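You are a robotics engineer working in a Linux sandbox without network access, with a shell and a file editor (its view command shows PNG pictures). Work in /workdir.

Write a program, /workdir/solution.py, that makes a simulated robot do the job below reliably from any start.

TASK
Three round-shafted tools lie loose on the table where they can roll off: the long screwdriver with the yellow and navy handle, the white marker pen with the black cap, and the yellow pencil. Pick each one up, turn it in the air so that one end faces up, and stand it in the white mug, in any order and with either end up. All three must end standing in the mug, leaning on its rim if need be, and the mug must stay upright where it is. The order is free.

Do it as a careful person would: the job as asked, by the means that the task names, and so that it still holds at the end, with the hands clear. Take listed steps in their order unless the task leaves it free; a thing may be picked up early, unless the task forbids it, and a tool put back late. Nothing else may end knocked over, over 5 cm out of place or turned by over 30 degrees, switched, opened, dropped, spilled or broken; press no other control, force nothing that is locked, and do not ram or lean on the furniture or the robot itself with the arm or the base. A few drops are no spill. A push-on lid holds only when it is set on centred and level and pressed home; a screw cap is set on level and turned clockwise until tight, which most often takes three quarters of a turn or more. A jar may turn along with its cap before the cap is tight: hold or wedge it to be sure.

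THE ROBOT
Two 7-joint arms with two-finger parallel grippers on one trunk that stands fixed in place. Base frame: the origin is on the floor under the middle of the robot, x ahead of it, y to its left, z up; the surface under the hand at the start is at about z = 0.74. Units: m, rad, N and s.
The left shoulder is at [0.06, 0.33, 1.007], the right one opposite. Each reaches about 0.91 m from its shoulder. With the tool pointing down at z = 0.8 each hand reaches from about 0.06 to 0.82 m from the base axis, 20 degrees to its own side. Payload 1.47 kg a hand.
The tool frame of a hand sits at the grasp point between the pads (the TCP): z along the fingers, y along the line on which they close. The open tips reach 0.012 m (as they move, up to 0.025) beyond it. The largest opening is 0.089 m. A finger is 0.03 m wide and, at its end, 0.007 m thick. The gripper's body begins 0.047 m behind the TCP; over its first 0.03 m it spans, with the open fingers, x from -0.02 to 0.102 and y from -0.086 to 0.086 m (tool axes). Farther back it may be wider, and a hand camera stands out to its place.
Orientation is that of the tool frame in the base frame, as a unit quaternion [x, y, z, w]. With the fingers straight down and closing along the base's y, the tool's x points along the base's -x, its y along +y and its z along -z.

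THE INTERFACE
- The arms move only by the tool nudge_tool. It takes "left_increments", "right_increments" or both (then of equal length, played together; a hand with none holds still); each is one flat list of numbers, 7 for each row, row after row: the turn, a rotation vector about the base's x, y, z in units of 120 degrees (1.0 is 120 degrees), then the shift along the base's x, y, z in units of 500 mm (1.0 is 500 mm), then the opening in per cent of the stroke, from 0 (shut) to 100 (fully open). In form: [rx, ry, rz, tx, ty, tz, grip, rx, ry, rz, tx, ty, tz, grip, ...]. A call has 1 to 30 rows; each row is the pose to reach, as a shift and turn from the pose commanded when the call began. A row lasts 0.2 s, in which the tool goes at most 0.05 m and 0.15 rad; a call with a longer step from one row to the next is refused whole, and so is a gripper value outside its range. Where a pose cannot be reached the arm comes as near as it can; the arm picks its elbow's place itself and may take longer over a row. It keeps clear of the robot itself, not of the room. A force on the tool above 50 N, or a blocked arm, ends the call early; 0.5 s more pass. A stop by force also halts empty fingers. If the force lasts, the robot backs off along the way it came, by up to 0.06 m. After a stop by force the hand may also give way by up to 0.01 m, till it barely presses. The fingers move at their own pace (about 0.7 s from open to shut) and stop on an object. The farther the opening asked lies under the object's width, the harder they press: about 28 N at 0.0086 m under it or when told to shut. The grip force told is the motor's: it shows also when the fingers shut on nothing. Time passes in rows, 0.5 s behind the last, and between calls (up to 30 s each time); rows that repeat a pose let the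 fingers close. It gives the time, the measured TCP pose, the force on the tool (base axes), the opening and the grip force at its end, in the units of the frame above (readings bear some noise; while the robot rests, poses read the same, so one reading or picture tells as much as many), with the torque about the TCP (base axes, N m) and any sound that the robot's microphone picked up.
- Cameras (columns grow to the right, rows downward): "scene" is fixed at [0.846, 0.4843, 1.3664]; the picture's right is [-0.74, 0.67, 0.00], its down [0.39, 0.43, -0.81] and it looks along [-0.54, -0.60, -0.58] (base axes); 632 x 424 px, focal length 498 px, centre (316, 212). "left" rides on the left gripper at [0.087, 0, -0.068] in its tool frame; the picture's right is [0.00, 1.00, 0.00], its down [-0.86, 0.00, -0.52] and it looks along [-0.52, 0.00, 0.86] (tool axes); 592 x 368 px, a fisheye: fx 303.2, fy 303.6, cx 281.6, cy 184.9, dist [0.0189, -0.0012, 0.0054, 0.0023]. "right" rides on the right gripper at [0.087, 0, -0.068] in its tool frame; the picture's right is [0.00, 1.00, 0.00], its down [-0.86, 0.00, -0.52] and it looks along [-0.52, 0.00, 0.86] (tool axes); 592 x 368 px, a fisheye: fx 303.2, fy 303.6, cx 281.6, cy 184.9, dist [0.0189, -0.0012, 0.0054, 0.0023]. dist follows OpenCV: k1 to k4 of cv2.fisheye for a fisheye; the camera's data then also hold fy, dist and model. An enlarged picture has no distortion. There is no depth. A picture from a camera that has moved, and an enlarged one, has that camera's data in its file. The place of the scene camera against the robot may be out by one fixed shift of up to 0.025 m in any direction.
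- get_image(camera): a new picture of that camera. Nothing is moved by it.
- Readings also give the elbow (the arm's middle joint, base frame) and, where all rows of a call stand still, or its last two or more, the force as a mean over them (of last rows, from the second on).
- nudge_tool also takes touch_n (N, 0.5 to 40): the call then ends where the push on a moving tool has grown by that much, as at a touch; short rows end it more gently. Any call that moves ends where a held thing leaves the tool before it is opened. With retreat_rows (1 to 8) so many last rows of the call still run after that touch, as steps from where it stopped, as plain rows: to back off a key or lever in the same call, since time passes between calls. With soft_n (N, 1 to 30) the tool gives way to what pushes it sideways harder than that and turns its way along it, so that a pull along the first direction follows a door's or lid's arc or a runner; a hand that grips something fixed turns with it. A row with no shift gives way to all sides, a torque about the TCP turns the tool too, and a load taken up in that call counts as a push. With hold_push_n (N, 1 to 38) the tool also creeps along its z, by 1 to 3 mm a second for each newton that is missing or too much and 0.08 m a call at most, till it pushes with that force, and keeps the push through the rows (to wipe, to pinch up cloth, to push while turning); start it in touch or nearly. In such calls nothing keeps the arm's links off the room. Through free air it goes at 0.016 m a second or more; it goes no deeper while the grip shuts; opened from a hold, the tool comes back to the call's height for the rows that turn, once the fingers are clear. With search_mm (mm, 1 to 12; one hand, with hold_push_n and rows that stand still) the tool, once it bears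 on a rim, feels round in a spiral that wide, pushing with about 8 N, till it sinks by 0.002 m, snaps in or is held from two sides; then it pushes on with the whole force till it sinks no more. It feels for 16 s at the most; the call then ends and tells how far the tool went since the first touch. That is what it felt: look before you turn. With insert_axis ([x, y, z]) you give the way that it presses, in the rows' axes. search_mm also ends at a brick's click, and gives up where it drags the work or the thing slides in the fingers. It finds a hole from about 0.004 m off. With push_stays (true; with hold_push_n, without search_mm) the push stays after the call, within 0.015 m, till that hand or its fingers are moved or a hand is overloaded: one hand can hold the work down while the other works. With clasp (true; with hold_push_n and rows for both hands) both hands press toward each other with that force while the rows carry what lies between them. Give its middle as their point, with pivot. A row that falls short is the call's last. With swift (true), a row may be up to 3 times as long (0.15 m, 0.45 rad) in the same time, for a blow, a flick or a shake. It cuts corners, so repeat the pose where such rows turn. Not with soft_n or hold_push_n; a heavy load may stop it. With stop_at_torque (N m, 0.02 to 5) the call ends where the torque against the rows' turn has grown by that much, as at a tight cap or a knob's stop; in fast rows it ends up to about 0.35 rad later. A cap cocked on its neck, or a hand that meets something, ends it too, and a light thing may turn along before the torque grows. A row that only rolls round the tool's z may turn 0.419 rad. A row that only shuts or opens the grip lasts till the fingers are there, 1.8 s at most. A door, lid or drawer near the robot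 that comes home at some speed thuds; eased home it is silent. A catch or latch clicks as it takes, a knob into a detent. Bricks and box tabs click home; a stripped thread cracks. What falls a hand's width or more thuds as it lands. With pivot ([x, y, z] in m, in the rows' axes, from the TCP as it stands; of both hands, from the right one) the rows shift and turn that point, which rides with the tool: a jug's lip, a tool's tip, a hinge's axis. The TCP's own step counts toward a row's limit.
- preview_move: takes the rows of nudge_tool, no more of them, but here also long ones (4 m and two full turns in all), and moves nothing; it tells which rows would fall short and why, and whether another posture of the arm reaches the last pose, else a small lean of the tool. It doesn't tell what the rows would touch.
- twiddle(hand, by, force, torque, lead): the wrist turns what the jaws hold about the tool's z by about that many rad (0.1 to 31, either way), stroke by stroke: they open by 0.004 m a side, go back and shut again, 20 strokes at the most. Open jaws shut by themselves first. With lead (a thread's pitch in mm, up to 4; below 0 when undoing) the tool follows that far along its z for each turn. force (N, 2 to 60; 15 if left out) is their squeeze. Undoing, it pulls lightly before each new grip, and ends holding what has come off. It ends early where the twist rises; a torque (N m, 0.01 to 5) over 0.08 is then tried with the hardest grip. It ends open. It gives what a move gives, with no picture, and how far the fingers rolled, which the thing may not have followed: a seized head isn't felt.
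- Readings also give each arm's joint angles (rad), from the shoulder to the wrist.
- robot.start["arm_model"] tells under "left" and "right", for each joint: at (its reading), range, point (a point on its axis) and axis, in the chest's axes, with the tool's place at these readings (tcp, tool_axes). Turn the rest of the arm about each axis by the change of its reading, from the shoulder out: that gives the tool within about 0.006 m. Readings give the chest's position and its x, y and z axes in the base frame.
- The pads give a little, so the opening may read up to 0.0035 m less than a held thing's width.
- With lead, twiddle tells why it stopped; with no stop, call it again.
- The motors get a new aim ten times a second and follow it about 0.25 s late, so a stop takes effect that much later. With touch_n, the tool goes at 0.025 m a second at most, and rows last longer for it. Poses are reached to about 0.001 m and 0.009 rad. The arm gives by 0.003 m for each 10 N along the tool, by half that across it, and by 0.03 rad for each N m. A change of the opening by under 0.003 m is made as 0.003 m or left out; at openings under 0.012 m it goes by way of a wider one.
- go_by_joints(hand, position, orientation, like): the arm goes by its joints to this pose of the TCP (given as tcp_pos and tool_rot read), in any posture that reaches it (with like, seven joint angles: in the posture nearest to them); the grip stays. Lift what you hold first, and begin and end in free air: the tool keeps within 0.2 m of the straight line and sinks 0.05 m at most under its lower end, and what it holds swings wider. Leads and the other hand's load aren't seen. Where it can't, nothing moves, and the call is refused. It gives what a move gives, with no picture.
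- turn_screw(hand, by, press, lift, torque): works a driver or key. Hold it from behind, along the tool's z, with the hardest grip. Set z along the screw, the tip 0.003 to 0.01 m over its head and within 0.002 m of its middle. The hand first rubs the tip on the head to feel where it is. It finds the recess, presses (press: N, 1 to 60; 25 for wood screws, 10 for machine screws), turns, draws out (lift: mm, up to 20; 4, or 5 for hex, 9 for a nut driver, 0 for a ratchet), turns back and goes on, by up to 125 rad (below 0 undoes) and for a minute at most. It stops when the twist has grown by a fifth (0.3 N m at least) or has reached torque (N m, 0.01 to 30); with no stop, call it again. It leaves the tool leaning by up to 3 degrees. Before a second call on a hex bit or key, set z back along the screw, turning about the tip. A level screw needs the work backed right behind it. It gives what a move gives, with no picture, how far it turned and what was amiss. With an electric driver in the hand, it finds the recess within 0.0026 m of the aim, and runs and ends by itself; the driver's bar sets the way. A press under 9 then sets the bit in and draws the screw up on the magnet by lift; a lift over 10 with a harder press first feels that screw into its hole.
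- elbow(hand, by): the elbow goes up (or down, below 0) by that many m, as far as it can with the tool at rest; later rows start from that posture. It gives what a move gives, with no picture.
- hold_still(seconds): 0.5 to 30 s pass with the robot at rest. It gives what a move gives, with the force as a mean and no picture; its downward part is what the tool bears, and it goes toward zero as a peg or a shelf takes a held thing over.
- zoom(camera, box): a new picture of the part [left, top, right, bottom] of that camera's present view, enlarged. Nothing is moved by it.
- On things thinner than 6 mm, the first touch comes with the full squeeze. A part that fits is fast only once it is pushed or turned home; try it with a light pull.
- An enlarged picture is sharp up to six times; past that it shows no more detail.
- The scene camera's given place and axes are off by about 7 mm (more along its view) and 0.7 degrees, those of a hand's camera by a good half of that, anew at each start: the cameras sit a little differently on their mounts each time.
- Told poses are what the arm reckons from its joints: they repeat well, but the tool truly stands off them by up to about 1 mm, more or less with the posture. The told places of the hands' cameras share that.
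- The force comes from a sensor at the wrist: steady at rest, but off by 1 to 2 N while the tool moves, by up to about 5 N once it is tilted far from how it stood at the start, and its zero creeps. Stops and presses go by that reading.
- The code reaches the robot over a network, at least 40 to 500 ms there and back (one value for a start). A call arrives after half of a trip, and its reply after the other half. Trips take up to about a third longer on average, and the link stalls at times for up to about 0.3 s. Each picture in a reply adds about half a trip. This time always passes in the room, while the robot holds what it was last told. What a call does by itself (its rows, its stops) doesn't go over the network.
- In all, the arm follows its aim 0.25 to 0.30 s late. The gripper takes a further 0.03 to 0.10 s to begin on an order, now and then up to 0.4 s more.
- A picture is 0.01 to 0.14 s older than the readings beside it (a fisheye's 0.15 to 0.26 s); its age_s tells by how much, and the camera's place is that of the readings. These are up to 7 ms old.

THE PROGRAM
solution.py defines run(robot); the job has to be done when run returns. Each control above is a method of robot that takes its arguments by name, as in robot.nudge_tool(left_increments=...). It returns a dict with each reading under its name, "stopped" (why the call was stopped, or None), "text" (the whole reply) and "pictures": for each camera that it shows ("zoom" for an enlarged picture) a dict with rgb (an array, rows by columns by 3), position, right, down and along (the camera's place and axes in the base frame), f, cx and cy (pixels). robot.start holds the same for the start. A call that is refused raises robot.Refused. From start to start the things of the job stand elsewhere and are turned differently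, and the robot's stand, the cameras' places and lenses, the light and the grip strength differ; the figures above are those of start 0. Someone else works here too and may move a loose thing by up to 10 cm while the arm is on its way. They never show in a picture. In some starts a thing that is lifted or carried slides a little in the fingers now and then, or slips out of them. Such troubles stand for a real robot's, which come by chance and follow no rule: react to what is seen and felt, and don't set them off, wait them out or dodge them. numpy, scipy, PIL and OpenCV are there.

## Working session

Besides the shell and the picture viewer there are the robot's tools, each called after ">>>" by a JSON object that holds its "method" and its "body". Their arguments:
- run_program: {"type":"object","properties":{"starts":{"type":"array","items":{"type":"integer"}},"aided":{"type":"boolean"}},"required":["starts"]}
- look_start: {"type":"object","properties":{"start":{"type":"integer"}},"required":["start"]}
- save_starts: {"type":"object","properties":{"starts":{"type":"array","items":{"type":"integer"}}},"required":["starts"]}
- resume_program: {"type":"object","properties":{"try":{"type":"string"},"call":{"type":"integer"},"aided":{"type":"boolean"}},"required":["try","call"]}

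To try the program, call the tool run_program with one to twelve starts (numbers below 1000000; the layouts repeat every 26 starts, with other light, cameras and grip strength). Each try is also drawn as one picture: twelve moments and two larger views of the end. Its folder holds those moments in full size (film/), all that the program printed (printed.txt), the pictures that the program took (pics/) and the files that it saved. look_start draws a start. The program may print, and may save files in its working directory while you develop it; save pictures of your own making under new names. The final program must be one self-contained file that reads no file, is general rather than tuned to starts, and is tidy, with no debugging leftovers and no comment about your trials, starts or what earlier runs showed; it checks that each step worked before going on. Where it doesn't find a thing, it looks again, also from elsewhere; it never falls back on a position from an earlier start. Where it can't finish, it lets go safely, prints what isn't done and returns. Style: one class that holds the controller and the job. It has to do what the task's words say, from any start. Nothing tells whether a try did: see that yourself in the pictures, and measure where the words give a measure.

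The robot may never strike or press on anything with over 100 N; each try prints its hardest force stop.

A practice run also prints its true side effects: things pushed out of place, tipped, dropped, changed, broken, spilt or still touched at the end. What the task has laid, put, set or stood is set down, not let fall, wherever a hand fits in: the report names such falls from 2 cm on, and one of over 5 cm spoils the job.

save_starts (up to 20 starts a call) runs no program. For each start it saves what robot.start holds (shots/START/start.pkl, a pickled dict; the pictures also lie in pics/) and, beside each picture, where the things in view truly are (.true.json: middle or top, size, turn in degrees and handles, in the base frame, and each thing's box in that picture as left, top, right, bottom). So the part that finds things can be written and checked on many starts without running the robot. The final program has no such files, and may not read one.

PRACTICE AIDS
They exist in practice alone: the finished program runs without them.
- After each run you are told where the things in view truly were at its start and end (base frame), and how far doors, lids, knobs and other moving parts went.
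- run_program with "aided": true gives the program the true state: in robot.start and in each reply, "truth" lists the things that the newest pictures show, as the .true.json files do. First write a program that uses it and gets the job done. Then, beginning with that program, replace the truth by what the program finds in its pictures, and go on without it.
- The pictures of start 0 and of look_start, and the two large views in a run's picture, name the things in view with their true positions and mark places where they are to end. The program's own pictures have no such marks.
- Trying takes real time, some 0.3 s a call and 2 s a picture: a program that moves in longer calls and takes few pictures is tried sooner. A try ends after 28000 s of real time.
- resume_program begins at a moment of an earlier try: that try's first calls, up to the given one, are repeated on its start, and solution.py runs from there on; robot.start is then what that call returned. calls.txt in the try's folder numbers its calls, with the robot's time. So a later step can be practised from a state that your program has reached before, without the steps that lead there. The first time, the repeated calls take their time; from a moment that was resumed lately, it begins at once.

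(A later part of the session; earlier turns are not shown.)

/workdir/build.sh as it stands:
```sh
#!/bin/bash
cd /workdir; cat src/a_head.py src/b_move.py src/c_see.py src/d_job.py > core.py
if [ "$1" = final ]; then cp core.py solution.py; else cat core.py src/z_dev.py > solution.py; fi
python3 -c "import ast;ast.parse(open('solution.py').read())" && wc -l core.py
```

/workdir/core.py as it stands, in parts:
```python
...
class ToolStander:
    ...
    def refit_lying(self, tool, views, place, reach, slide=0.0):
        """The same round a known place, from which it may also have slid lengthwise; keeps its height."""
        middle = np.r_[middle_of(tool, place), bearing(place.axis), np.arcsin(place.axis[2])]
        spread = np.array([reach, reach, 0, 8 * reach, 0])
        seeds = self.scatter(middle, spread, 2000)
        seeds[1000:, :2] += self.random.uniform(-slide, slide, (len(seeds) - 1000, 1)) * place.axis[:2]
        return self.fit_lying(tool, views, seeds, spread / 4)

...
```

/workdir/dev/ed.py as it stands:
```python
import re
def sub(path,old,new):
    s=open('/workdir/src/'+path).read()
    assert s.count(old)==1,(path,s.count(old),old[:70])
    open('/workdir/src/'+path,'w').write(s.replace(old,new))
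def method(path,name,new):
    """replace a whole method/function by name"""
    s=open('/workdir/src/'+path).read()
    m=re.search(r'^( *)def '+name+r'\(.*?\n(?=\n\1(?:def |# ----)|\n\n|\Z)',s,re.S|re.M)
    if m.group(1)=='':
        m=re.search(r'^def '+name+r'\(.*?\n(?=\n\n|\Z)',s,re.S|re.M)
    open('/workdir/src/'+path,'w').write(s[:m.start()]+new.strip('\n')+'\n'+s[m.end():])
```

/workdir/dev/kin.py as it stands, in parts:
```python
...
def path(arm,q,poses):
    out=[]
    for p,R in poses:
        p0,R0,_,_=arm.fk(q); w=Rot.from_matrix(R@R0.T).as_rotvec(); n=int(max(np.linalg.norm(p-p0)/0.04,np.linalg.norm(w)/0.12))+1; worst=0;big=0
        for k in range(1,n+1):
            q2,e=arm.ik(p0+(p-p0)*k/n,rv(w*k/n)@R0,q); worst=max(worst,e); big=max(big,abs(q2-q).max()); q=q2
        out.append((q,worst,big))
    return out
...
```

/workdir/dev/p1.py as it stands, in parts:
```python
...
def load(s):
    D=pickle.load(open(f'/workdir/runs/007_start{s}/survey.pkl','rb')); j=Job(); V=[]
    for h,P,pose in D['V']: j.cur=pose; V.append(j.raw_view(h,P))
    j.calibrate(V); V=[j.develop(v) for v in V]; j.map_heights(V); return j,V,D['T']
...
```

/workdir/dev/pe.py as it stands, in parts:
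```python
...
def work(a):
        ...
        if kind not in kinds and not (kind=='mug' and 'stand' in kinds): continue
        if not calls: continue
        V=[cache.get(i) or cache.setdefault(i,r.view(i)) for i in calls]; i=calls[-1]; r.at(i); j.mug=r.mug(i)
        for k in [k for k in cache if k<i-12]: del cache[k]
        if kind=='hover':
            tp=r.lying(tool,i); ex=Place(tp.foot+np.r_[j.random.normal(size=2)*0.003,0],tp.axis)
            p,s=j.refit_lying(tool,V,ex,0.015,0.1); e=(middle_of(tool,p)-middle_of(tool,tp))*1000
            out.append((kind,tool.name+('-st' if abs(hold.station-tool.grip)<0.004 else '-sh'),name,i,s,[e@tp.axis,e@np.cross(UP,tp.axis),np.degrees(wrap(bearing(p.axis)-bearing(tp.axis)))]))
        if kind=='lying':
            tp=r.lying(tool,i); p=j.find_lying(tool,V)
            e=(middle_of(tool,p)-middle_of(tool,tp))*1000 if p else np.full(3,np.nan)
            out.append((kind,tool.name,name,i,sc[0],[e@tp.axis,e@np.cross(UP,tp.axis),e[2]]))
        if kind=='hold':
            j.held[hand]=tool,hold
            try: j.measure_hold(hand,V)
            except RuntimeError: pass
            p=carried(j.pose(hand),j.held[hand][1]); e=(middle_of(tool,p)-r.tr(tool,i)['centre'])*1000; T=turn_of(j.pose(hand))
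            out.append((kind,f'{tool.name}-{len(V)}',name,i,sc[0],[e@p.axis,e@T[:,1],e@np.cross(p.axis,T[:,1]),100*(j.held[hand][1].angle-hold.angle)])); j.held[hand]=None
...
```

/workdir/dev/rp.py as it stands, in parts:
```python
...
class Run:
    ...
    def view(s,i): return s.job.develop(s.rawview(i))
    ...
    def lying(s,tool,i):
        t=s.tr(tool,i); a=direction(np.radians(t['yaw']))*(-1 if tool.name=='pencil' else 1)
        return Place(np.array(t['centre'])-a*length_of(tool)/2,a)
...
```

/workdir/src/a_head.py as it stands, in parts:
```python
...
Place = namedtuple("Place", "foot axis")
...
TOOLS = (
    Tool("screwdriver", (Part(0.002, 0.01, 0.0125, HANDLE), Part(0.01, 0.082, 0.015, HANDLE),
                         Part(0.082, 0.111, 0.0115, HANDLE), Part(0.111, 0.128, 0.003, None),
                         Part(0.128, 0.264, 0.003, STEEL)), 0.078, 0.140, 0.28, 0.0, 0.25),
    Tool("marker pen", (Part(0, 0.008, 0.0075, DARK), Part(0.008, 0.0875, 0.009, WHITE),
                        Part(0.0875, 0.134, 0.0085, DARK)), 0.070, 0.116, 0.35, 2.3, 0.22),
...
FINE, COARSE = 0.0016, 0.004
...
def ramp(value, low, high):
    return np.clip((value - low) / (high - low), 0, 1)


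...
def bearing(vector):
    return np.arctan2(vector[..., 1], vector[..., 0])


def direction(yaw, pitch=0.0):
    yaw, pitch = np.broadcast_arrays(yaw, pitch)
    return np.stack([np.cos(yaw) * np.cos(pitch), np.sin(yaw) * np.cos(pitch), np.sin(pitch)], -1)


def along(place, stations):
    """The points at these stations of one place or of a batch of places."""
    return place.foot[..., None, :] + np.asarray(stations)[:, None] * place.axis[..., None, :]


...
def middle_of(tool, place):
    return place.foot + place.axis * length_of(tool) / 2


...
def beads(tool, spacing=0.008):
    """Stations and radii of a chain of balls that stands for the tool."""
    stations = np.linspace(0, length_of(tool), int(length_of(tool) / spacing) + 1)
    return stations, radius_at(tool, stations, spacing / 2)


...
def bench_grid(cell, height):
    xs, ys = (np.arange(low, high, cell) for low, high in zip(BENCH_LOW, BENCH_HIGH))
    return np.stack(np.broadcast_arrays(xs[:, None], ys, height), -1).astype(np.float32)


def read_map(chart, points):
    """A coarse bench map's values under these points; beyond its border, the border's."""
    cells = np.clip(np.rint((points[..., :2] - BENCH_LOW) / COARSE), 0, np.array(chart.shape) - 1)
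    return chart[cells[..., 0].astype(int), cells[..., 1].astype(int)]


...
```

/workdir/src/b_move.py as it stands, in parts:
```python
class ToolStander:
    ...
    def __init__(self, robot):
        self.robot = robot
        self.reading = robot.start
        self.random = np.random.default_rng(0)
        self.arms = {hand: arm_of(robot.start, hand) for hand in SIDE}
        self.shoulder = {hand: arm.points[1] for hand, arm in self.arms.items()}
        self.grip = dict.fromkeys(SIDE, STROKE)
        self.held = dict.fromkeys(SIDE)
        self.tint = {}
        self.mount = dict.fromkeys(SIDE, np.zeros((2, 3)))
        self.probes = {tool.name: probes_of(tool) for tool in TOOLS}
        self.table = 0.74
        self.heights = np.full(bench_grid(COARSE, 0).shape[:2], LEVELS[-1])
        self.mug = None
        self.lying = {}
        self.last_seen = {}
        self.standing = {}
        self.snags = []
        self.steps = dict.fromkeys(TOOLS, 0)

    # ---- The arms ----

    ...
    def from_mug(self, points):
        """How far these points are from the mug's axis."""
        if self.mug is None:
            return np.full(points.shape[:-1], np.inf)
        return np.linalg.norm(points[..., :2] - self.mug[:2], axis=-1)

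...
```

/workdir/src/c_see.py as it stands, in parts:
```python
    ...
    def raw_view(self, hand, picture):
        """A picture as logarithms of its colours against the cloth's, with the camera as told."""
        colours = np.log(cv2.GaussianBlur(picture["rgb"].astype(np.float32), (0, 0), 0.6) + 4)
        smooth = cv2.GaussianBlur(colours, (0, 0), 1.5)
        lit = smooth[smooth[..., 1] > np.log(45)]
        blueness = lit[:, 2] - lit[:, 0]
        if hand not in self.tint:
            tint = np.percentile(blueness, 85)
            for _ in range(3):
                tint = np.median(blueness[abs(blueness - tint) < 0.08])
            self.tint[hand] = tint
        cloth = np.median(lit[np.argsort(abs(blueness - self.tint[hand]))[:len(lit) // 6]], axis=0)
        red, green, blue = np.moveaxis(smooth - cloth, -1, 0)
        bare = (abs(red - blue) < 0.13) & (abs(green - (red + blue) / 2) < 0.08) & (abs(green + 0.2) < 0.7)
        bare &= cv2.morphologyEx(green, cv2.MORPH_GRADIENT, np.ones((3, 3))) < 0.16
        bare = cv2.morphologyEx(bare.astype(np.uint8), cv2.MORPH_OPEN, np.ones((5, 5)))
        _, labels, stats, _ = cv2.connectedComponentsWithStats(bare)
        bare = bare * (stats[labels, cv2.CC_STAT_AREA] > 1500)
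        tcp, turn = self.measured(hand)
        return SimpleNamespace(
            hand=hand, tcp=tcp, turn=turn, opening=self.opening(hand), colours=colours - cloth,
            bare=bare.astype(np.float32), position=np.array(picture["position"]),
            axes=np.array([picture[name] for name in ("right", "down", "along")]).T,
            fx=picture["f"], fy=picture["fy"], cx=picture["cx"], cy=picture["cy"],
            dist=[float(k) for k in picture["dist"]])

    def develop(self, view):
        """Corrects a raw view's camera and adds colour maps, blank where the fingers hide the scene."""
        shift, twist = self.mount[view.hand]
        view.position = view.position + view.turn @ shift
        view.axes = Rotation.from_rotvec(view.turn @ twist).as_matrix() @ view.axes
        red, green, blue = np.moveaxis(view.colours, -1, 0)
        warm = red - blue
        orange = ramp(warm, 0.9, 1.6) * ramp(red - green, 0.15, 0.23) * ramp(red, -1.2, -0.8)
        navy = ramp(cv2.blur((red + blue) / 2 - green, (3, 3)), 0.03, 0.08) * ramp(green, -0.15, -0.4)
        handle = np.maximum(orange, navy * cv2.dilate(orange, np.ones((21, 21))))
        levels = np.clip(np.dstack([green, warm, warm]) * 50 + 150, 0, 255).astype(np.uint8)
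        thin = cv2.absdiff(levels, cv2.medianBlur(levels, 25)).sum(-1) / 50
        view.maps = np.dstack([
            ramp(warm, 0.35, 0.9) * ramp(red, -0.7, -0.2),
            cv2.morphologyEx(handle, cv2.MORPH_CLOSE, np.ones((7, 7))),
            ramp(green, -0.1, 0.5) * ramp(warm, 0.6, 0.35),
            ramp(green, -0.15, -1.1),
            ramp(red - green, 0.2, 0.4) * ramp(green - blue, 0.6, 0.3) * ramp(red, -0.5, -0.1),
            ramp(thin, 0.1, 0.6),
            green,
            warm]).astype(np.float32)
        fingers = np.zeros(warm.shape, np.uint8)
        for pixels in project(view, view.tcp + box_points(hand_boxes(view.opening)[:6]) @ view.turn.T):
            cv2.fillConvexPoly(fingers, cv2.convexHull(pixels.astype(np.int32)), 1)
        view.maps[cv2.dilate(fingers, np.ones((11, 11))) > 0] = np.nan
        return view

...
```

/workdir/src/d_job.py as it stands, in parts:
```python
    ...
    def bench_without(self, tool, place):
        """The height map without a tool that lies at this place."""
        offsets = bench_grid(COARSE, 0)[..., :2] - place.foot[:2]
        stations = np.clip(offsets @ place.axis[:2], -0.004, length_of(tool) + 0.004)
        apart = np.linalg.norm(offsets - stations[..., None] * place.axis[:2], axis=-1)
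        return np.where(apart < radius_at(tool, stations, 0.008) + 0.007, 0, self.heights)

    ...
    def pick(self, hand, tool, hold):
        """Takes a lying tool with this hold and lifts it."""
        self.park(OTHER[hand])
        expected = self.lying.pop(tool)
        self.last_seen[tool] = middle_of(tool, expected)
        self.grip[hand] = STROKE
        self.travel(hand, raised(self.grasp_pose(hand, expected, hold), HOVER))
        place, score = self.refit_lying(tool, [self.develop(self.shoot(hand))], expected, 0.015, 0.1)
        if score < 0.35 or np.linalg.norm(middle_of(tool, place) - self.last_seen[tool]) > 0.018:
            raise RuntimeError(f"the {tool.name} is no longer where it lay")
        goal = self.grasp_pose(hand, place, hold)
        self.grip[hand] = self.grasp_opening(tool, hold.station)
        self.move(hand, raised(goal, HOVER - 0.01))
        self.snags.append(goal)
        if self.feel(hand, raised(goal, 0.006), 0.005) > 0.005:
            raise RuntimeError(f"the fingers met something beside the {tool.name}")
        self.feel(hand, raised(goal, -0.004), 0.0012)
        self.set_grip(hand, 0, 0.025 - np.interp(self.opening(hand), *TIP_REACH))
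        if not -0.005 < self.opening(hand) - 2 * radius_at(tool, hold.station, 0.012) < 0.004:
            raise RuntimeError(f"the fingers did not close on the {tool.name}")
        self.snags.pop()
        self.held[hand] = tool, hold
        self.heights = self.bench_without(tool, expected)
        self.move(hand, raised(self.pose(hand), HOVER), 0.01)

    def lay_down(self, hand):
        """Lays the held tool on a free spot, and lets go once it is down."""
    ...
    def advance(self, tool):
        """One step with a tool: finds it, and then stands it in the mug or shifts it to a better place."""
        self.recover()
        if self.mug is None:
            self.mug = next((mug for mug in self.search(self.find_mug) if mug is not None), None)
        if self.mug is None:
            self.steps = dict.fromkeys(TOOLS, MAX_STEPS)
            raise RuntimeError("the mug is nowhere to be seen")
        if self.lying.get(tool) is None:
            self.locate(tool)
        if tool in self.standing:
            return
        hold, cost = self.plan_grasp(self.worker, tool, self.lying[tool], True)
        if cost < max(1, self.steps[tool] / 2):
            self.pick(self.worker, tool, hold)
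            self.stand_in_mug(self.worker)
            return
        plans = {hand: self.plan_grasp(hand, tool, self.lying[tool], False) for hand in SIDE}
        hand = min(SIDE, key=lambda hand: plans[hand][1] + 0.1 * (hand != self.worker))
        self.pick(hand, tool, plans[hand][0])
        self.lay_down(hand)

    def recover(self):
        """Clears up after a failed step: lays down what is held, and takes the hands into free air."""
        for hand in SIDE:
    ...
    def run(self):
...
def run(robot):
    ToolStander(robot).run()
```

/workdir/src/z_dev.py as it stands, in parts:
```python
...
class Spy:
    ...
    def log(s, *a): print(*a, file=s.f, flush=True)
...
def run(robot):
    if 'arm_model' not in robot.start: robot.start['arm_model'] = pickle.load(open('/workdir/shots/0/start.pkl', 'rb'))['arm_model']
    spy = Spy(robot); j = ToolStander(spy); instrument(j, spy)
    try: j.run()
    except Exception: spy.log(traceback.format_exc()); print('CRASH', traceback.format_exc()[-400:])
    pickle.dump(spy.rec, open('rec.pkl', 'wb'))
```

```bash
cd /workdir; python3 - <<'E'
import sys; sys.path.insert(0,'dev')
from ed import *
sub('c_see.py','''            bare=bare.astype(np.float32), position=np.array(picture["position"]),
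''','''            glare=ramp(colours[..., 0], np.log(240), np.log(254)),
            bare=bare.astype(np.float32), position=np.array(picture["position"]),
''')
sub('c_see.py','''        orange = ramp(warm, 0.9, 1.6) * ramp(red - green, 0.15, 0.23) * ramp(red, -1.2, -0.8)
''','''        reddish = np.maximum(ramp(red - green, 0.15, 0.23), view.glare)
        orange = ramp(warm + 0.4 * view.glare, 0.9, 1.6) * reddish * ramp(red, -1.2, -0.8)
''')
sub('c_see.py','''            ramp(warm, 0.35, 0.9) * ramp(red, -0.7, -0.2),
''','''            ramp(warm + 0.2 * view.glare, 0.35, 0.9) * ramp(red, -0.7, -0.2),
''')
sub('c_see.py','''            ramp(green, -0.1, 0.5) * ramp(warm, 0.6, 0.35),
''','''            ramp(green + 0.2 * view.glare, -0.1, 0.5) * ramp(warm, 0.6, 0.35),
''')
E
./build.sh; for L in 205 235; do echo L=$L; LEVEL=$L python3 dev/pe.py survey,hover '013*' | cut -c1-150; done; echo dim;  LEVEL=65 NOISE=4 python3 dev/pe.py survey,hover,hold,mug,stand '013*' | cut -c1-150
```

```text
1257 core.py
L=205
hover marker pen-sh      n= 2 s=0.66/0.72/0.78 @13_start0#57 mean=[-1.7  0.8 -0.7] sd=[0.7 0.7 0. ] worst=[-2.3  1.5 -0.7] @13_start0#57
hover marker pen-st      n= 8 s=0.48/0.50/0.62 @13_start12#58 mean=[-0.4  1.3 -0.4] sd=[1.1 0.3 0.4] worst=[-1.9  0.7  0.1] @13_start11#69
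hover pencil-sh          n= 7 s=0.61/0.78/0.88 @13_start12#85 mean=[-1.2 -0.1 -0. ] sd=[0.9 0.9 0.6] worst=[-3.1  0.1 -0.8] @13_start11#96
hover pencil-st          n=10 s=0.71/0.78/0.85 @13_start14#82 mean=[ 0.4 -0.1 -0.4] sd=[1.2 0.7 0.3] worst=[ 2.2  0.1 -0.1] @13_start12#111
hover screwdriver-sh     n= 8 s=0.60/0.64/0.65 @13_start12#18 mean=[ 0.2 -0.6 -0.7] sd=[0.8 0.7 0.4] worst=[ 0.2 -1.7 -1. ] @13_start11#18
hover screwdriver-st     n= 8 s=0.59/0.70/0.75 @13_start12#31 mean=[-0.2 -0.3 -0.3] sd=[0.8 1.  0.4] worst=[-0.  -2.4 -0.4] @13_start12#31
surv  marker pen         n= 8 s=0.63/0.68/0.74 @13_start14#0 mean=[-0.9  0.8 -1.1] sd=[0.8 0.9 0.9] worst=[-1.3  2.4 -0.2] @13_start9#0
surv  mug                n= 8 s=0.43/0.50/0.74 @13_start13#0 mean=[-0.3 -0.6] sd=[1.2 0.8] worst=[ 2.7 -0.3] @13_start12#0
surv  pencil             n= 8 s=0.56/0.72/0.84 @13_start11#0 mean=[-1.2  0.  -1.3] sd=[1.2 1.2 0.9] worst=[-3.7 -1.4  0.3] @13_start11#0
surv  screwdriver        n= 8 s=0.67/0.73/0.75 @13_start12#0 mean=[-0.5 -0.1 -1.1] sd=[0.7 0.7 0.9] worst=[-0.2 -0.8 -2.3] @13_start13#0
surv  table              n= 8 s=0.00/0.00/0.00 @13_start0#0 mean=[-1.1] sd=[0.9] worst=[-2.3] @13_start13#0
L=235
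hover marker pen-sh      n= 2 s=0.65/0.66/0.67 @13_start11#57 mean=[-1.1  0.4 -0.6] sd=[0.4 0.1 0.1] worst=[-1.4  0.5 -0.5] @13_start0#57
hover marker pen-st      n= 8 s=0.48/0.56/0.63 @13_start14#55 mean=[-0.5  1.5 -0. ] sd=[1.1 0.5 0.2] worst=[-1.9  2.2 -0.3] @13_start0#70
hover pencil-sh          n= 7 s=0.35/0.73/0.89 @13_start12#85 mean=[-1.5 -0.1  0. ] sd=[1.3 0.9 0.6] worst=[-4.6  0.  -0.9] @13_start11#96
hover pencil-st          n=10 s=0.60/0.72/0.79 @13_start14#82 mean=[ 0.4  0.1 -0.4] sd=[1.2 0.5 0.4] worst=[ 2.1 -0.   0.1] @13_start12#98
hover screwdriver-sh     n= 8 s=0.61/0.63/0.65 @13_start14#18 mean=[ 0.1 -0.2 -0.6] sd=[0.8 0.5 0.4] worst=[ 1.5  0.  -0.9] @13_start16#18
hover screwdriver-st     n= 8 s=0.55/0.69/0.73 @13_start12#31 mean=[ 0.   0.1 -0.3] sd=[1.  1.1 0.4] worst=[ 0.  -2.1 -0.2] @13_start12#31
surv  marker pen         n= 8 s=0.56/0.62/0.68 @13_start14#0 mean=[-0.9  0.8 -1.1] sd=[0.8 0.9 0.8] worst=[-1.5  2.5 -0.2] @13_start9#0
surv  mug                n= 8 s=0.16/0.28/0.67 @13_start13#0 mean=[ 0.  -0.2] sd=[1. 1.] worst=[nan nan] @13_start13#0
surv  pencil             n= 8 s=0.49/0.63/0.75 @13_start11#0 mean=[-1.5 -0.1 -1.3] sd=[1.  1.2 0.8] worst=[-3.4 -1.4  0.1] @13_start11#0
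surv  screwdriver        n= 8 s=0.63/0.70/0.73 @13_start9#0 mean=[-0.9 -0.3 -1.1] sd=[0.7 0.7 0.8] worst=[-2.   0.  -2.4] @13_start12#0
surv  table              n= 8 s=0.00/0.00/0.00 @13_start0#0 mean=[-1.1] sd=[0.8] worst=[-2.4] @13_start12#0
dim
hold  marker pen-1       n= 8 s=0.69/0.71/0.76 @13_start13#70 mean=[-2.2 -0.6  0.2  4.6] sd=[1.3 0.4 1.2 5.3] worst=[-3.3 -0.8 -1.8 13.8] @13_start0#8
hold  marker pen-2       n= 8 s=0.51/0.57/0.59 @13_start13#68 mean=[-1.9 -0.4  0.8  4.1] sd=[1.1 0.2 0.9 4.8] worst=[-2.4 -0.5 -0.3 15.6] @13_start0#8
hold  pencil-1           n= 8 s=0.61/0.67/0.72 @13_start14#95 mean=[-1.5 -0.1  1.  -0. ] sd=[0.9 0.4 0.6 0.5] worst=[-2.5 -0.9  1.  -0.6] @13_start11#
hold  pencil-2           n= 8 s=0.59/0.66/0.72 @13_start14#93 mean=[-1.7 -0.1  1.1  0.1] sd=[0.7 0.4 0.7 0.4] worst=[-2.8  0.6  1.3  0.1] @13_start15#
hold  screwdriver-1      n= 8 s=0.44/0.47/0.54 @13_start13#44 mean=[-2.2 -0.   0.7  4. ] sd=[1.2 0.4 1.1 4.4] worst=[-3.3 -0.2  2.5 13.5] @13_start14#
hold  screwdriver-2      n= 8 s=0.38/0.46/0.50 @13_start13#42 mean=[-2.  -0.   0.9  2.4] sd=[1.4 0.4 0.7 4.1] worst=[-0.3  0.   1.9  9.9] @13_start14#
hover marker pen-sh      n= 2 s=0.72/0.74/0.75 @13_start0#57 mean=[-1.7  0.7 -0.6] sd=[0.2 0.6 0. ] worst=[-1.9  1.3 -0.6] @13_start0#57
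hover marker pen-st      n= 8 s=0.46/0.48/0.65 @13_start12#58 mean=[-0.6  1.3 -0.2] sd=[1.4 0.6 0.4] worst=[-2.5  0.7 -0.3] @13_start11#69
hover pencil-sh          n= 7 s=0.72/0.87/0.96 @13_start12#85 mean=[-1. -0.  0.] sd=[0.9 1.2 0.4] worst=[-2.5 -0.5  0.7] @13_start11#96
hover pencil-st          n=10 s=0.83/0.94/0.96 @13_start15#96 mean=[ 0.1  0.1 -0.3] sd=[1.1 1.  0.3] worst=[-1.1  2.1  0.2] @13_start16#98
hover screwdriver-sh     n= 8 s=0.49/0.56/0.60 @13_start15#18 mean=[-0.1 -0.3 -0.5] sd=[1.  0.8 0.5] worst=[-1.4 -1.8 -1.6] @13_start15#18
hover screwdriver-st     n= 8 s=0.37/0.53/0.67 @13_start12#31 mean=[ 2.  -0.2 -0.3] sd=[1.5 1.2 0.3] worst=[ 4.7 -2.  -0.3] @13_start12#31
mug   1                  n=24 s=0.27/0.58/0.68 @13_start12#124 mean=[-0.  -1.3] sd=[0.9 1. ] worst=[ 0.8 -4. ] @13_start11#43
mug   2                  n=24 s=0.40/0.71/0.87 @13_start12#122 mean=[-0.3 -1.2] sd=[0.8 0.9] worst=[-0.9 -3.2] @13_start11#41
mug   3                  n=24 s=0.35/0.61/0.80 @13_start12#135 mean=[-0.3 -0.9] sd=[0.8 0.9] worst=[-0.8 -3.3] @13_start11#54
mug   8                  n= 8 s=0.64/0.81/0.86 @13_start12#15 mean=[-0.3 -0.6] sd=[1.2 0.4] worst=[ 2.2 -0.4] @13_start12#15
stand marker pen-2       n= 8 s=0.35/0.37/0.42 @13_start11#121 mean=[0.4 0.4] sd=[1.6 1. ] worst=[3.4 0.8] @13_start13#124
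stand marker pen-2-NEG   n=16 s=0.09/0.12/0.15 @13_start13#68
stand marker pen-3       n=16 s=0.29/0.39/0.47 @13_start13#137 mean=[0.8 1.9] sd=[1.4 0.8] worst=[0.5 3.7] @13_start12#135
stand marker pen-3-NEG   n= 8 s=0.12/0.13/0.16 @13_start9#53
stand pencil-2-NEG       n=24 s=0.01/0.16/0.19 @13_start14#93
stand pencil-3           n= 8 s=0.53/0.59/0.63 @13_start12#135 mean=[2.4 1.5] sd=[2.7 4.9] worst=[ 2.9 14.2] @13_start9#118
stand pencil-3-NEG       n=16 s=0.20/0.24/0.27 @13_start11#54
stand screwdriver-2      n=16 s=0.35/0.41/0.46 @13_start16#67 mean=[-0.6 -1.6] sd=[1.5 1.3] worst=[-4.  -3.1] @13_start0#81
stand screwdriver-2-NEG  n= 8 s=0.06/0.08/0.09 @13_start0#41
stand screwdriver-3      n=24 s=0.38/0.42/0.44 @13_start0#94 mean=[-0.4 -1.3] sd=[1.3 1.4] worst=[-3.7 -2.2] @13_start0#94
surv  marker pen         n= 8 s=0.62/0.67/0.71 @13_start13#0 mean=[-0.9  0.8 -0.9] sd=[0.8 0.9 1. ] worst=[-1.2  2.3  0.3] @13_start9#0
surv  mug                n= 8 s=0.64/0.81/0.86 @13_start12#0 mean=[-0.2 -0.6] sd=[1.2 0.4] worst=[ 2.2 -0.4] @13_start12#0
surv  pencil             n= 8 s=0.59/0.78/0.87 @13_start11#0 mean=[-0.9  0.1 -1.1] sd=[0.9 1.2 1. ] worst=[-2.5 -1.4  0.7] @13_start11#0
surv  screwdriver        n= 8 s=0.43/0.49/0.59 @13_start12#0 mean=[ 0.1 -0.3 -0.9] sd=[0.9 0.7 1. ] worst=[ 0.8  0.9 -2.2] @13_start12#0
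surv  table              n= 8 s=0.00/0.00/0.00 @13_start0#0 mean=[-0.9] sd=[1.] worst=[-2.2] @13_start12#0
```

```bash
cd /workdir; python3 - <<'E'
s=open('dev/pe.py').read()
s=s.replace("""        if kind=='lying':
""","""            for k in range(6):
                d=direction(j.random.uniform(0,7))*j.random.uniform(0.03,0.1); ex=Place(tp.foot+d,tp.axis)
                p,s=j.refit_lying(tool,V,ex,0.015,0.1)
                if np.linalg.norm(middle_of(tool,p)-middle_of(tool,ex))<0.018: out.append((kind,tool.name+'-NEG',name,i,s,[0]))
        if kind=='lying':
""")
open('dev/pe.py','w').write(s)
E
python3 dev/pe.py hover '013*' '010*' | cut -c1-150; echo blur;  BLUR=1.0 NOISE=3 python3 dev/pe.py survey,hover,hold,mug,stand '013*' | cut -c1-150
```

```text
hover marker pen-NEG     n= 9 s=0.02/0.05/0.30 @13_start0#57
hover marker pen-sh      n= 2 s=0.75/0.76/0.78 @13_start0#57 mean=[-1.6  0.7 -0.6] sd=[0.7 0.6 0.1] worst=[-2.3  1.4 -0.7] @13_start0#57
hover marker pen-st      n=16 s=0.42/0.48/0.66 @10_start8#57 mean=[-0.6  1.1 -0.1] sd=[1.1 0.4 0.7] worst=[-1.3  2.1 -0.2] @10_start7#56
hover pencil-NEG         n=80 s=0.00/0.00/0.13 @13_start14#82
hover pencil-sh          n=12 s=0.75/0.89/0.96 @13_start12#85 mean=[-1.2 -0.4  0.1] sd=[0.9 0.9 0.4] worst=[-2.9 -0.3  0.1] @10_start3#107
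hover pencil-st          n=18 s=0.84/0.95/0.97 @13_start15#96 mean=[-0.3 -0.1 -0.2] sd=[1.2 1.  0.3] worst=[ 2.1 -0.1 -0.6] @13_start12#98
hover screwdriver-NEG    n= 3 s=0.01/0.07/0.13 @10_start5#30
hover screwdriver-sh     n=17 s=0.59/0.63/0.71 @10_start8#18 mean=[-0.3 -0.5 -0.5] sd=[0.8 1.  0.4] worst=[-1.2 -2.1 -0.9] @10_start4#18
hover screwdriver-st     n=17 s=0.63/0.70/0.77 @10_start2#30 mean=[-0.2 -0.3 -0.3] sd=[1.1 1.  0.4] worst=[-2.4  0.6 -0.9] @10_start3#54
blur
hold  marker pen-1       n= 8 s=0.67/0.73/0.77 @13_start13#70 mean=[-2.3 -0.6  0.2  4.7] sd=[1.2 0.4 0.9 5.8] worst=[-3.3 -0.8 -1.5 14.7] @13_start0#8
hold  marker pen-2       n= 8 s=0.52/0.58/0.64 @13_start13#68 mean=[-2.  -0.4  0.5  4.2] sd=[1.2 0.2 0.9 4.8] worst=[-2.8 -0.5 -0.4 14.9] @13_start0#8
hold  pencil-1           n= 8 s=0.63/0.70/0.73 @13_start14#95 mean=[-1.7 -0.1  0.9 -0.1] sd=[0.7 0.4 0.4 0.5] worst=[-2.9  0.1  0.5 -0.3] @13_start15#
hold  pencil-2           n= 8 s=0.65/0.70/0.75 @13_start14#93 mean=[-1.7 -0.1  0.9 -0. ] sd=[0.8 0.4 0.5 0.4] worst=[-2.7  0.6  1.  -0. ] @13_start15#
hold  screwdriver-1      n= 8 s=0.46/0.49/0.54 @13_start14#41 mean=[-2.1 -0.   0.8  4. ] sd=[1.2 0.4 0.9 4.7] worst=[-3.2 -0.2  1.5 13.7] @13_start14#
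hold  screwdriver-2      n= 8 s=0.40/0.51/0.55 @13_start13#42 mean=[-1.2 -0.   0.4  2.7] sd=[1.4 0.4 0.5 4.1] worst=[-0.5  0.   1.1 10.3] @13_start14#
hover marker pen-sh      n= 2 s=0.75/0.76/0.78 @13_start0#57 mean=[-1.6  0.7 -0.7] sd=[0.7 0.6 0. ] worst=[-2.4  1.4 -0.7] @13_start0#57
hover marker pen-st      n= 8 s=0.45/0.48/0.66 @13_start13#58 mean=[-0.5  1.2 -0.2] sd=[1.1 0.3 0.4] worst=[-1.9  0.7  0.2] @13_start11#69
hover pencil-NEG         n=46 s=0.00/0.00/0.13 @13_start14#82
hover pencil-sh          n= 7 s=0.75/0.88/0.96 @13_start12#85 mean=[-1.1 -0.1  0. ] sd=[0.7 0.9 0.4] worst=[-2.3 -0.4  0.6] @13_start11#96
hover pencil-st          n=10 s=0.84/0.95/0.96 @13_start15#96 mean=[ 0.2 -0.1 -0.3] sd=[1.1 0.8 0.3] worst=[ 2.  -0.1 -0.6] @13_start12#98
hover screwdriver-NEG    n= 9 s=0.06/0.09/0.12 @13_start11#30
hover screwdriver-sh     n= 8 s=0.60/0.64/0.65 @13_start12#18 mean=[-0.  -0.3 -0.4] sd=[0.6 0.8 0.3] worst=[-0.1 -1.6 -0.8] @13_start11#18
hover screwdriver-st     n= 8 s=0.65/0.69/0.75 @13_start14#29 mean=[ 0.2 -0.3 -0.3] sd=[0.8 1.  0.4] worst=[ 0.2 -2.4 -0.4] @13_start12#31
mug   1                  n=24 s=0.30/0.59/0.71 @13_start12#124 mean=[-0.  -1.1] sd=[0.8 1.1] worst=[ 0.6 -3.5] @13_start11#43
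mug   2                  n=24 s=0.41/0.72/0.89 @13_start12#122 mean=[-0.3 -1.1] sd=[0.7 1. ] worst=[-0.6 -2.9] @13_start11#41
mug   3                  n=24 s=0.35/0.62/0.81 @13_start12#135 mean=[-0.2 -0.9] sd=[0.7 1. ] worst=[-0.6 -3. ] @13_start11#54
mug   8                  n= 8 s=0.68/0.82/0.86 @13_start12#15 mean=[-0.2 -0.6] sd=[1.2 0.8] worst=[ 2.7 -0.4] @13_start12#15
stand marker pen-2       n= 8 s=0.35/0.39/0.43 @13_start11#121 mean=[1.  1.5] sd=[1.5 0.5] worst=[3.8 2.1] @13_start13#124
stand marker pen-2-NEG   n=16 s=0.07/0.11/0.14 @13_start13#68
stand marker pen-3       n=16 s=0.27/0.41/0.48 @13_start13#137 mean=[1.4 1.9] sd=[1.7 1. ] worst=[5.2 3.5] @13_start13#81
stand marker pen-3-NEG   n= 8 s=0.13/0.13/0.16 @13_start9#53
stand pencil-2-NEG       n=24 s=0.00/0.16/0.19 @13_start9#105
stand pencil-3           n= 8 s=0.55/0.60/0.66 @13_start12#135 mean=[2.1 1. ] sd=[2.  3.8] worst=[ 2.4 10.9] @13_start9#118
stand pencil-3-NEG       n=16 s=0.21/0.25/0.27 @13_start11#54
stand screwdriver-2      n=16 s=0.41/0.45/0.50 @13_start13#124 mean=[-0.9 -1.9] sd=[1.3 0.8] worst=[-4.  -3.5] @13_start0#81
stand screwdriver-2-NEG  n= 8 s=0.07/0.07/0.09 @13_start0#41
stand screwdriver-3      n=24 s=0.42/0.46/0.51 @13_start13#81 mean=[-0.4 -1.3] sd=[1.3 0.8] worst=[-3.6 -2.6] @13_start0#94
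surv  marker pen         n= 8 s=0.64/0.70/0.74 @13_start13#0 mean=[-0.9  0.8 -1.1] sd=[0.8 0.9 0.9] worst=[-1.4  2.6 -0.2] @13_start9#0
surv  mug                n= 8 s=0.68/0.82/0.86 @13_start12#0 mean=[-0.3 -0.7] sd=[1.  0.7] worst=[ 2.  -0.6] @13_start12#0
surv  pencil             n= 8 s=0.57/0.80/0.89 @13_start11#0 mean=[-0.9 -0.  -1.3] sd=[0.9 1.1 0.9] worst=[-1.   1.3 -2.4] @13_start14#0
surv  screwdriver        n= 8 s=0.67/0.71/0.75 @13_start9#0 mean=[-0.7 -0.2 -1.1] sd=[0.8 0.7 0.9] worst=[-0.9 -0.5 -2.2] @13_start14#0
surv  table              n= 8 s=0.00/0.00/0.00 @13_start0#0 mean=[-1.1] sd=[0.9] worst=[-2.2] @13_start14#0
```

```bash
cd /workdir; LEVEL=120 BLUR=1.0 NOISE=3 python3 dev/pe.py survey,hover,hold,mug,stand '013*' | cut -c1-130; python3 - <<'E'
import glob,json,re,numpy as np
for d in sorted(glob.glob('/workdir/runs/01[0346]*')):
    s=int(d.split('start')[-1])%26; T={}
    for f in glob.glob(f'/workdir/shots/{s}/pics/*.true.json'):
        x=json.load(open(f)); x=x if isinstance(x,list) else x.get('things',x)
        for a in x: T[a['name'].replace('navy-striped ','')]=a
    seen={}
    for l in open(d+'/log.txt'):
        m=re.match(r'refit_lying: ([a-z ]+) s=\S+ c=\[(.*?)\]',l)
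        if m and m[1] not in seen: seen[m[1]]=np.linalg.norm(np.array(m[2].split(),float)[:2]-T[m[1]]['centre'][:2])
    print(d[-11:],[round(v*1000) for v in seen.values()],end='; ')
E
```

```text
hold  marker pen-1       n= 8 s=0.60/0.67/0.70 @13_start13#70 mean=[-2.1 -0.6  0.1  4.7] sd=[1.4 0.4 1.1 5.4] worst=[-3.6 -0.8 -1.
hold  marker pen-2       n= 8 s=0.47/0.53/0.58 @13_start13#68 mean=[-1.7 -0.4  0.3  4.6] sd=[1.2 0.2 0.8 5. ] worst=[-2.5 -0.5 -0.
hold  pencil-1           n= 8 s=0.61/0.67/0.71 @13_start14#95 mean=[-1.8 -0.1  0.9 -0.2] sd=[0.9 0.4 0.6 0.4] worst=[-2.9  0.1  0.
hold  pencil-2           n= 8 s=0.63/0.67/0.73 @13_start14#93 mean=[-1.7 -0.1  1.   0.1] sd=[0.8 0.4 0.5 0.5] worst=[-2.6  0.6  1.
hold  screwdriver-1      n= 8 s=0.44/0.48/0.52 @13_start14#41 mean=[-2.1 -0.   0.8  4. ] sd=[1.1 0.4 0.9 4.5] worst=[-3.3 -0.2  2.
hold  screwdriver-2      n= 8 s=0.37/0.47/0.54 @13_start13#42 mean=[-1.6 -0.   0.5  2.7] sd=[2.2 0.4 0.5 4.1] worst=[-0.2  0.   1.
hover marker pen-sh      n= 2 s=0.72/0.73/0.74 @13_start0#57 mean=[-1.4  0.8 -0.8] sd=[0.3 0.4 0. ] worst=[-1.7  1.2 -0.8] @13_sta
hover marker pen-st      n= 8 s=0.41/0.45/0.61 @13_start13#58 mean=[-0.5  1.4 -0. ] sd=[1.3 0.4 0.5] worst=[ 0.8  2.2 -0.6] @13_st
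hover pencil-NEG         n=45 s=0.00/0.00/0.41 @13_start9#94
hover pencil-sh          n= 7 s=0.71/0.87/0.96 @13_start12#85 mean=[-1.  -0.1  0. ] sd=[0.8 0.9 0.5] worst=[-2.4 -0.2  0.6] @13_st
hover pencil-st          n=10 s=0.82/0.94/0.96 @13_start15#96 mean=[ 0.1  0.1 -0.2] sd=[1.  0.8 0.3] worst=[ 2.  -0.2 -0.6] @13_st
hover screwdriver-NEG    n= 8 s=0.07/0.10/0.12 @13_start11#30
hover screwdriver-sh     n= 8 s=0.57/0.61/0.64 @13_start12#18 mean=[-0.   0.  -0.3] sd=[0.8 0.7 0.4] worst=[-0.3 -1.3 -1. ] @13_st
hover screwdriver-st     n= 8 s=0.41/0.61/0.72 @13_start12#31 mean=[-0.  -0.  -0.3] sd=[1.2 1.1 0.3] worst=[-0.5 -2.5 -0.5] @13_st
mug   1                  n=24 s=0.24/0.50/0.62 @13_start12#124 mean=[-0.2 -1.6] sd=[0.9 1. ] worst=[ 0.4 -4.1] @13_start11#43
mug   2                  n=24 s=0.33/0.61/0.78 @13_start12#122 mean=[-0.4 -1.4] sd=[0.8 1.1] worst=[-1.  -3.5] @13_start11#121
mug   3                  n=24 s=0.28/0.52/0.74 @13_start12#135 mean=[-0.4 -1.1] sd=[0.7 1. ] worst=[-0.7 -3.4] @13_start11#54
mug   8                  n= 8 s=0.62/0.73/0.76 @13_start12#15 mean=[-0.2 -0.4] sd=[1.3 0.7] worst=[ 2.5 -0.4] @13_start12#15
stand marker pen-2       n= 8 s=0.33/0.35/0.39 @13_start11#121 mean=[0.5 1.2] sd=[2.1 0.7] worst=[-3.9 -0.1] @13_start12#122
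stand marker pen-2-NEG   n=16 s=0.09/0.12/0.15 @13_start14#65
stand marker pen-3       n=16 s=0.25/0.37/0.44 @13_start13#137 mean=[1.3 2.3] sd=[1.8 1.2] worst=[5.3 3.8] @13_start13#137
stand marker pen-3-NEG   n= 8 s=0.14/0.14/0.16 @13_start9#53
stand pencil-2-NEG       n=24 s=0.00/0.16/0.19 @13_start9#105
stand pencil-3           n= 8 s=0.53/0.57/0.63 @13_start12#135 mean=[2.  1.3] sd=[2.4 4.2] worst=[ 2.8 12.2] @13_start9#118
stand pencil-3-NEG       n=16 s=0.19/0.23/0.27 @13_start11#54
stand screwdriver-2      n=16 s=0.38/0.42/0.46 @13_start13#124 mean=[-1.1 -2.1] sd=[1.3 0.8] worst=[-4.  -3.4] @13_start0#81
stand screwdriver-2-NEG  n= 8 s=0.06/0.07/0.08 @13_start0#41
stand screwdriver-3      n=24 s=0.40/0.43/0.49 @13_start0#54 mean=[-0.4 -1.4] sd=[1.5 1. ] worst=[-4.6 -3.4] @13_start0#94
surv  marker pen         n= 8 s=0.57/0.62/0.65 @13_start14#0 mean=[-0.9  0.8 -1. ] sd=[0.8 0.9 1. ] worst=[-1.4  2.6 -0. ] @13_sta
surv  mug                n= 8 s=0.62/0.73/0.76 @13_start12#0 mean=[-0.3 -0.5] sd=[1.3 0.7] worst=[ 2.5 -0.5] @13_start12#0
surv  pencil             n= 8 s=0.53/0.75/0.85 @13_start11#0 mean=[-1.3 -0.  -1.2] sd=[1.4 1.1 1. ] worst=[-4.  -1.4  0.5] @13_sta
surv  screwdriver        n= 8 s=0.58/0.61/0.68 @13_start12#0 mean=[-0.2 -0.1 -1. ] sd=[0.9 0.5 1. ] worst=[-0.6 -0.3 -2.2] @13_sta
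surv  table              n= 8 s=0.00/0.00/0.00 @13_start0#0 mean=[-1.] sd=[1.] worst=[-2.2] @13_start14#0
010_start10 [1, 1, 2]; /010_start2 [3, 4, 1]; /010_start3 [5, 4, 3]; /010_start4 [1, 0, 3]; /010_start5 [1, 1, 1]; /010_start7 [2, 2, 3]; /010_start8 [2, 3, 1]; /010_start9 [2, 4]; /013_start0 [1, 3, 2]; 013_start11 [1, 1, 3]; 013_start12 [0, 2, 1]; 013_start13 [2, 4, 1]; 013_start14 [2, 4, 1]; 013_start15 [1, 2, 2]; 013_start16 [1, 2, 1]; /013_start9 [1, 2, 1]; 014_start43 [2, 5, 2]; 014_start45 [1, 2, 1]; 014_start46 [1, 2, 2]; 014_start47 [0, 1, 1]; 014_start48 [0, 1, 3]; 014_start49 [4, 3, 1]; 014_start50 [3, 3, 2]; 014_start51 [2, 3, 1]; 016_start57 [0, 2, 2]; 016_start58 [3, 3, 2]; 016_start59 [1, 1, 2]; 016_start62 [1, 2, 1]; 016_start70 [1, 3, 1]; 016_start72 [2, 2, 0]; 016_start74 [1, 2, 2]; 016_start75 [2, 2, 1]; 
```

```bash
cd /workdir; python3 - <<'E'
import sys; sys.path.insert(0,'dev')
from ed import *
sub('b_move.py','''        self.steps = dict.fromkeys(TOOLS, 0)
''','''        self.steps = dict.fromkeys(TOOLS, 0)
        self.shifts = dict.fromkeys(TOOLS, 0)
''')
sub('d_job.py','''        if cost < max(1, self.steps[tool] / 2):
''','''        if cost < max(1, self.shifts[tool]):
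''')
sub('d_job.py','''        self.lay_down(hand)

    def recover''','''        self.lay_down(hand)
        self.shifts[tool] += 1

    def recover''')
sub('d_job.py','''        if score < 0.35 or np.linalg.norm(middle_of(tool, place) - self.last_seen[tool]) > 0.018:
''','''        needed = 0.35 if self.steps[tool] < 3 else 0.25
        if score < needed or np.linalg.norm(middle_of(tool, place) - self.last_seen[tool]) > 0.018:
''')
sub('z_dev.py','''    try: j.run()
''','''    import os
    if os.path.exists('/workdir/dev/scen.py') and 'truth' in robot.start: exec(open('/workdir/dev/scen.py').read(), {**globals(), 'j': j, 'spy': spy})
    try: j.run()
''')
E
./build.sh
cat > dev/scen.py <<'E'
rng=np.random.default_rng(int(abs(spy.start['left_tcp_pos'][0])*1e4))
sv=j.survey
def survey():
    sv()
    for t in TOOLS:
        p=j.lying[t]; j.heights=j.bench_without(t,p)
        for _ in range(100):
            d=direction(rng.uniform(0,7))*rng.uniform(0.04,0.1); q=Place(p.foot+d,direction(bearing(p.axis)+rng.uniform(-.3,.3)))
            if read_map(j.heights,along(q,beads(t)[0])).max()<0.02: break
        j.lying[t]=q; spy.log('FAKE',t.name,d)
    j.heights[j.from_mug(bench_grid(COARSE,0))<0.07]=0
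    d=direction(rng.uniform(-3.1,0))*0.09; j.mug=j.mug+d; spy.log('FAKE mug',d)
j.survey=survey
E
```

```text
1260 core.py
```

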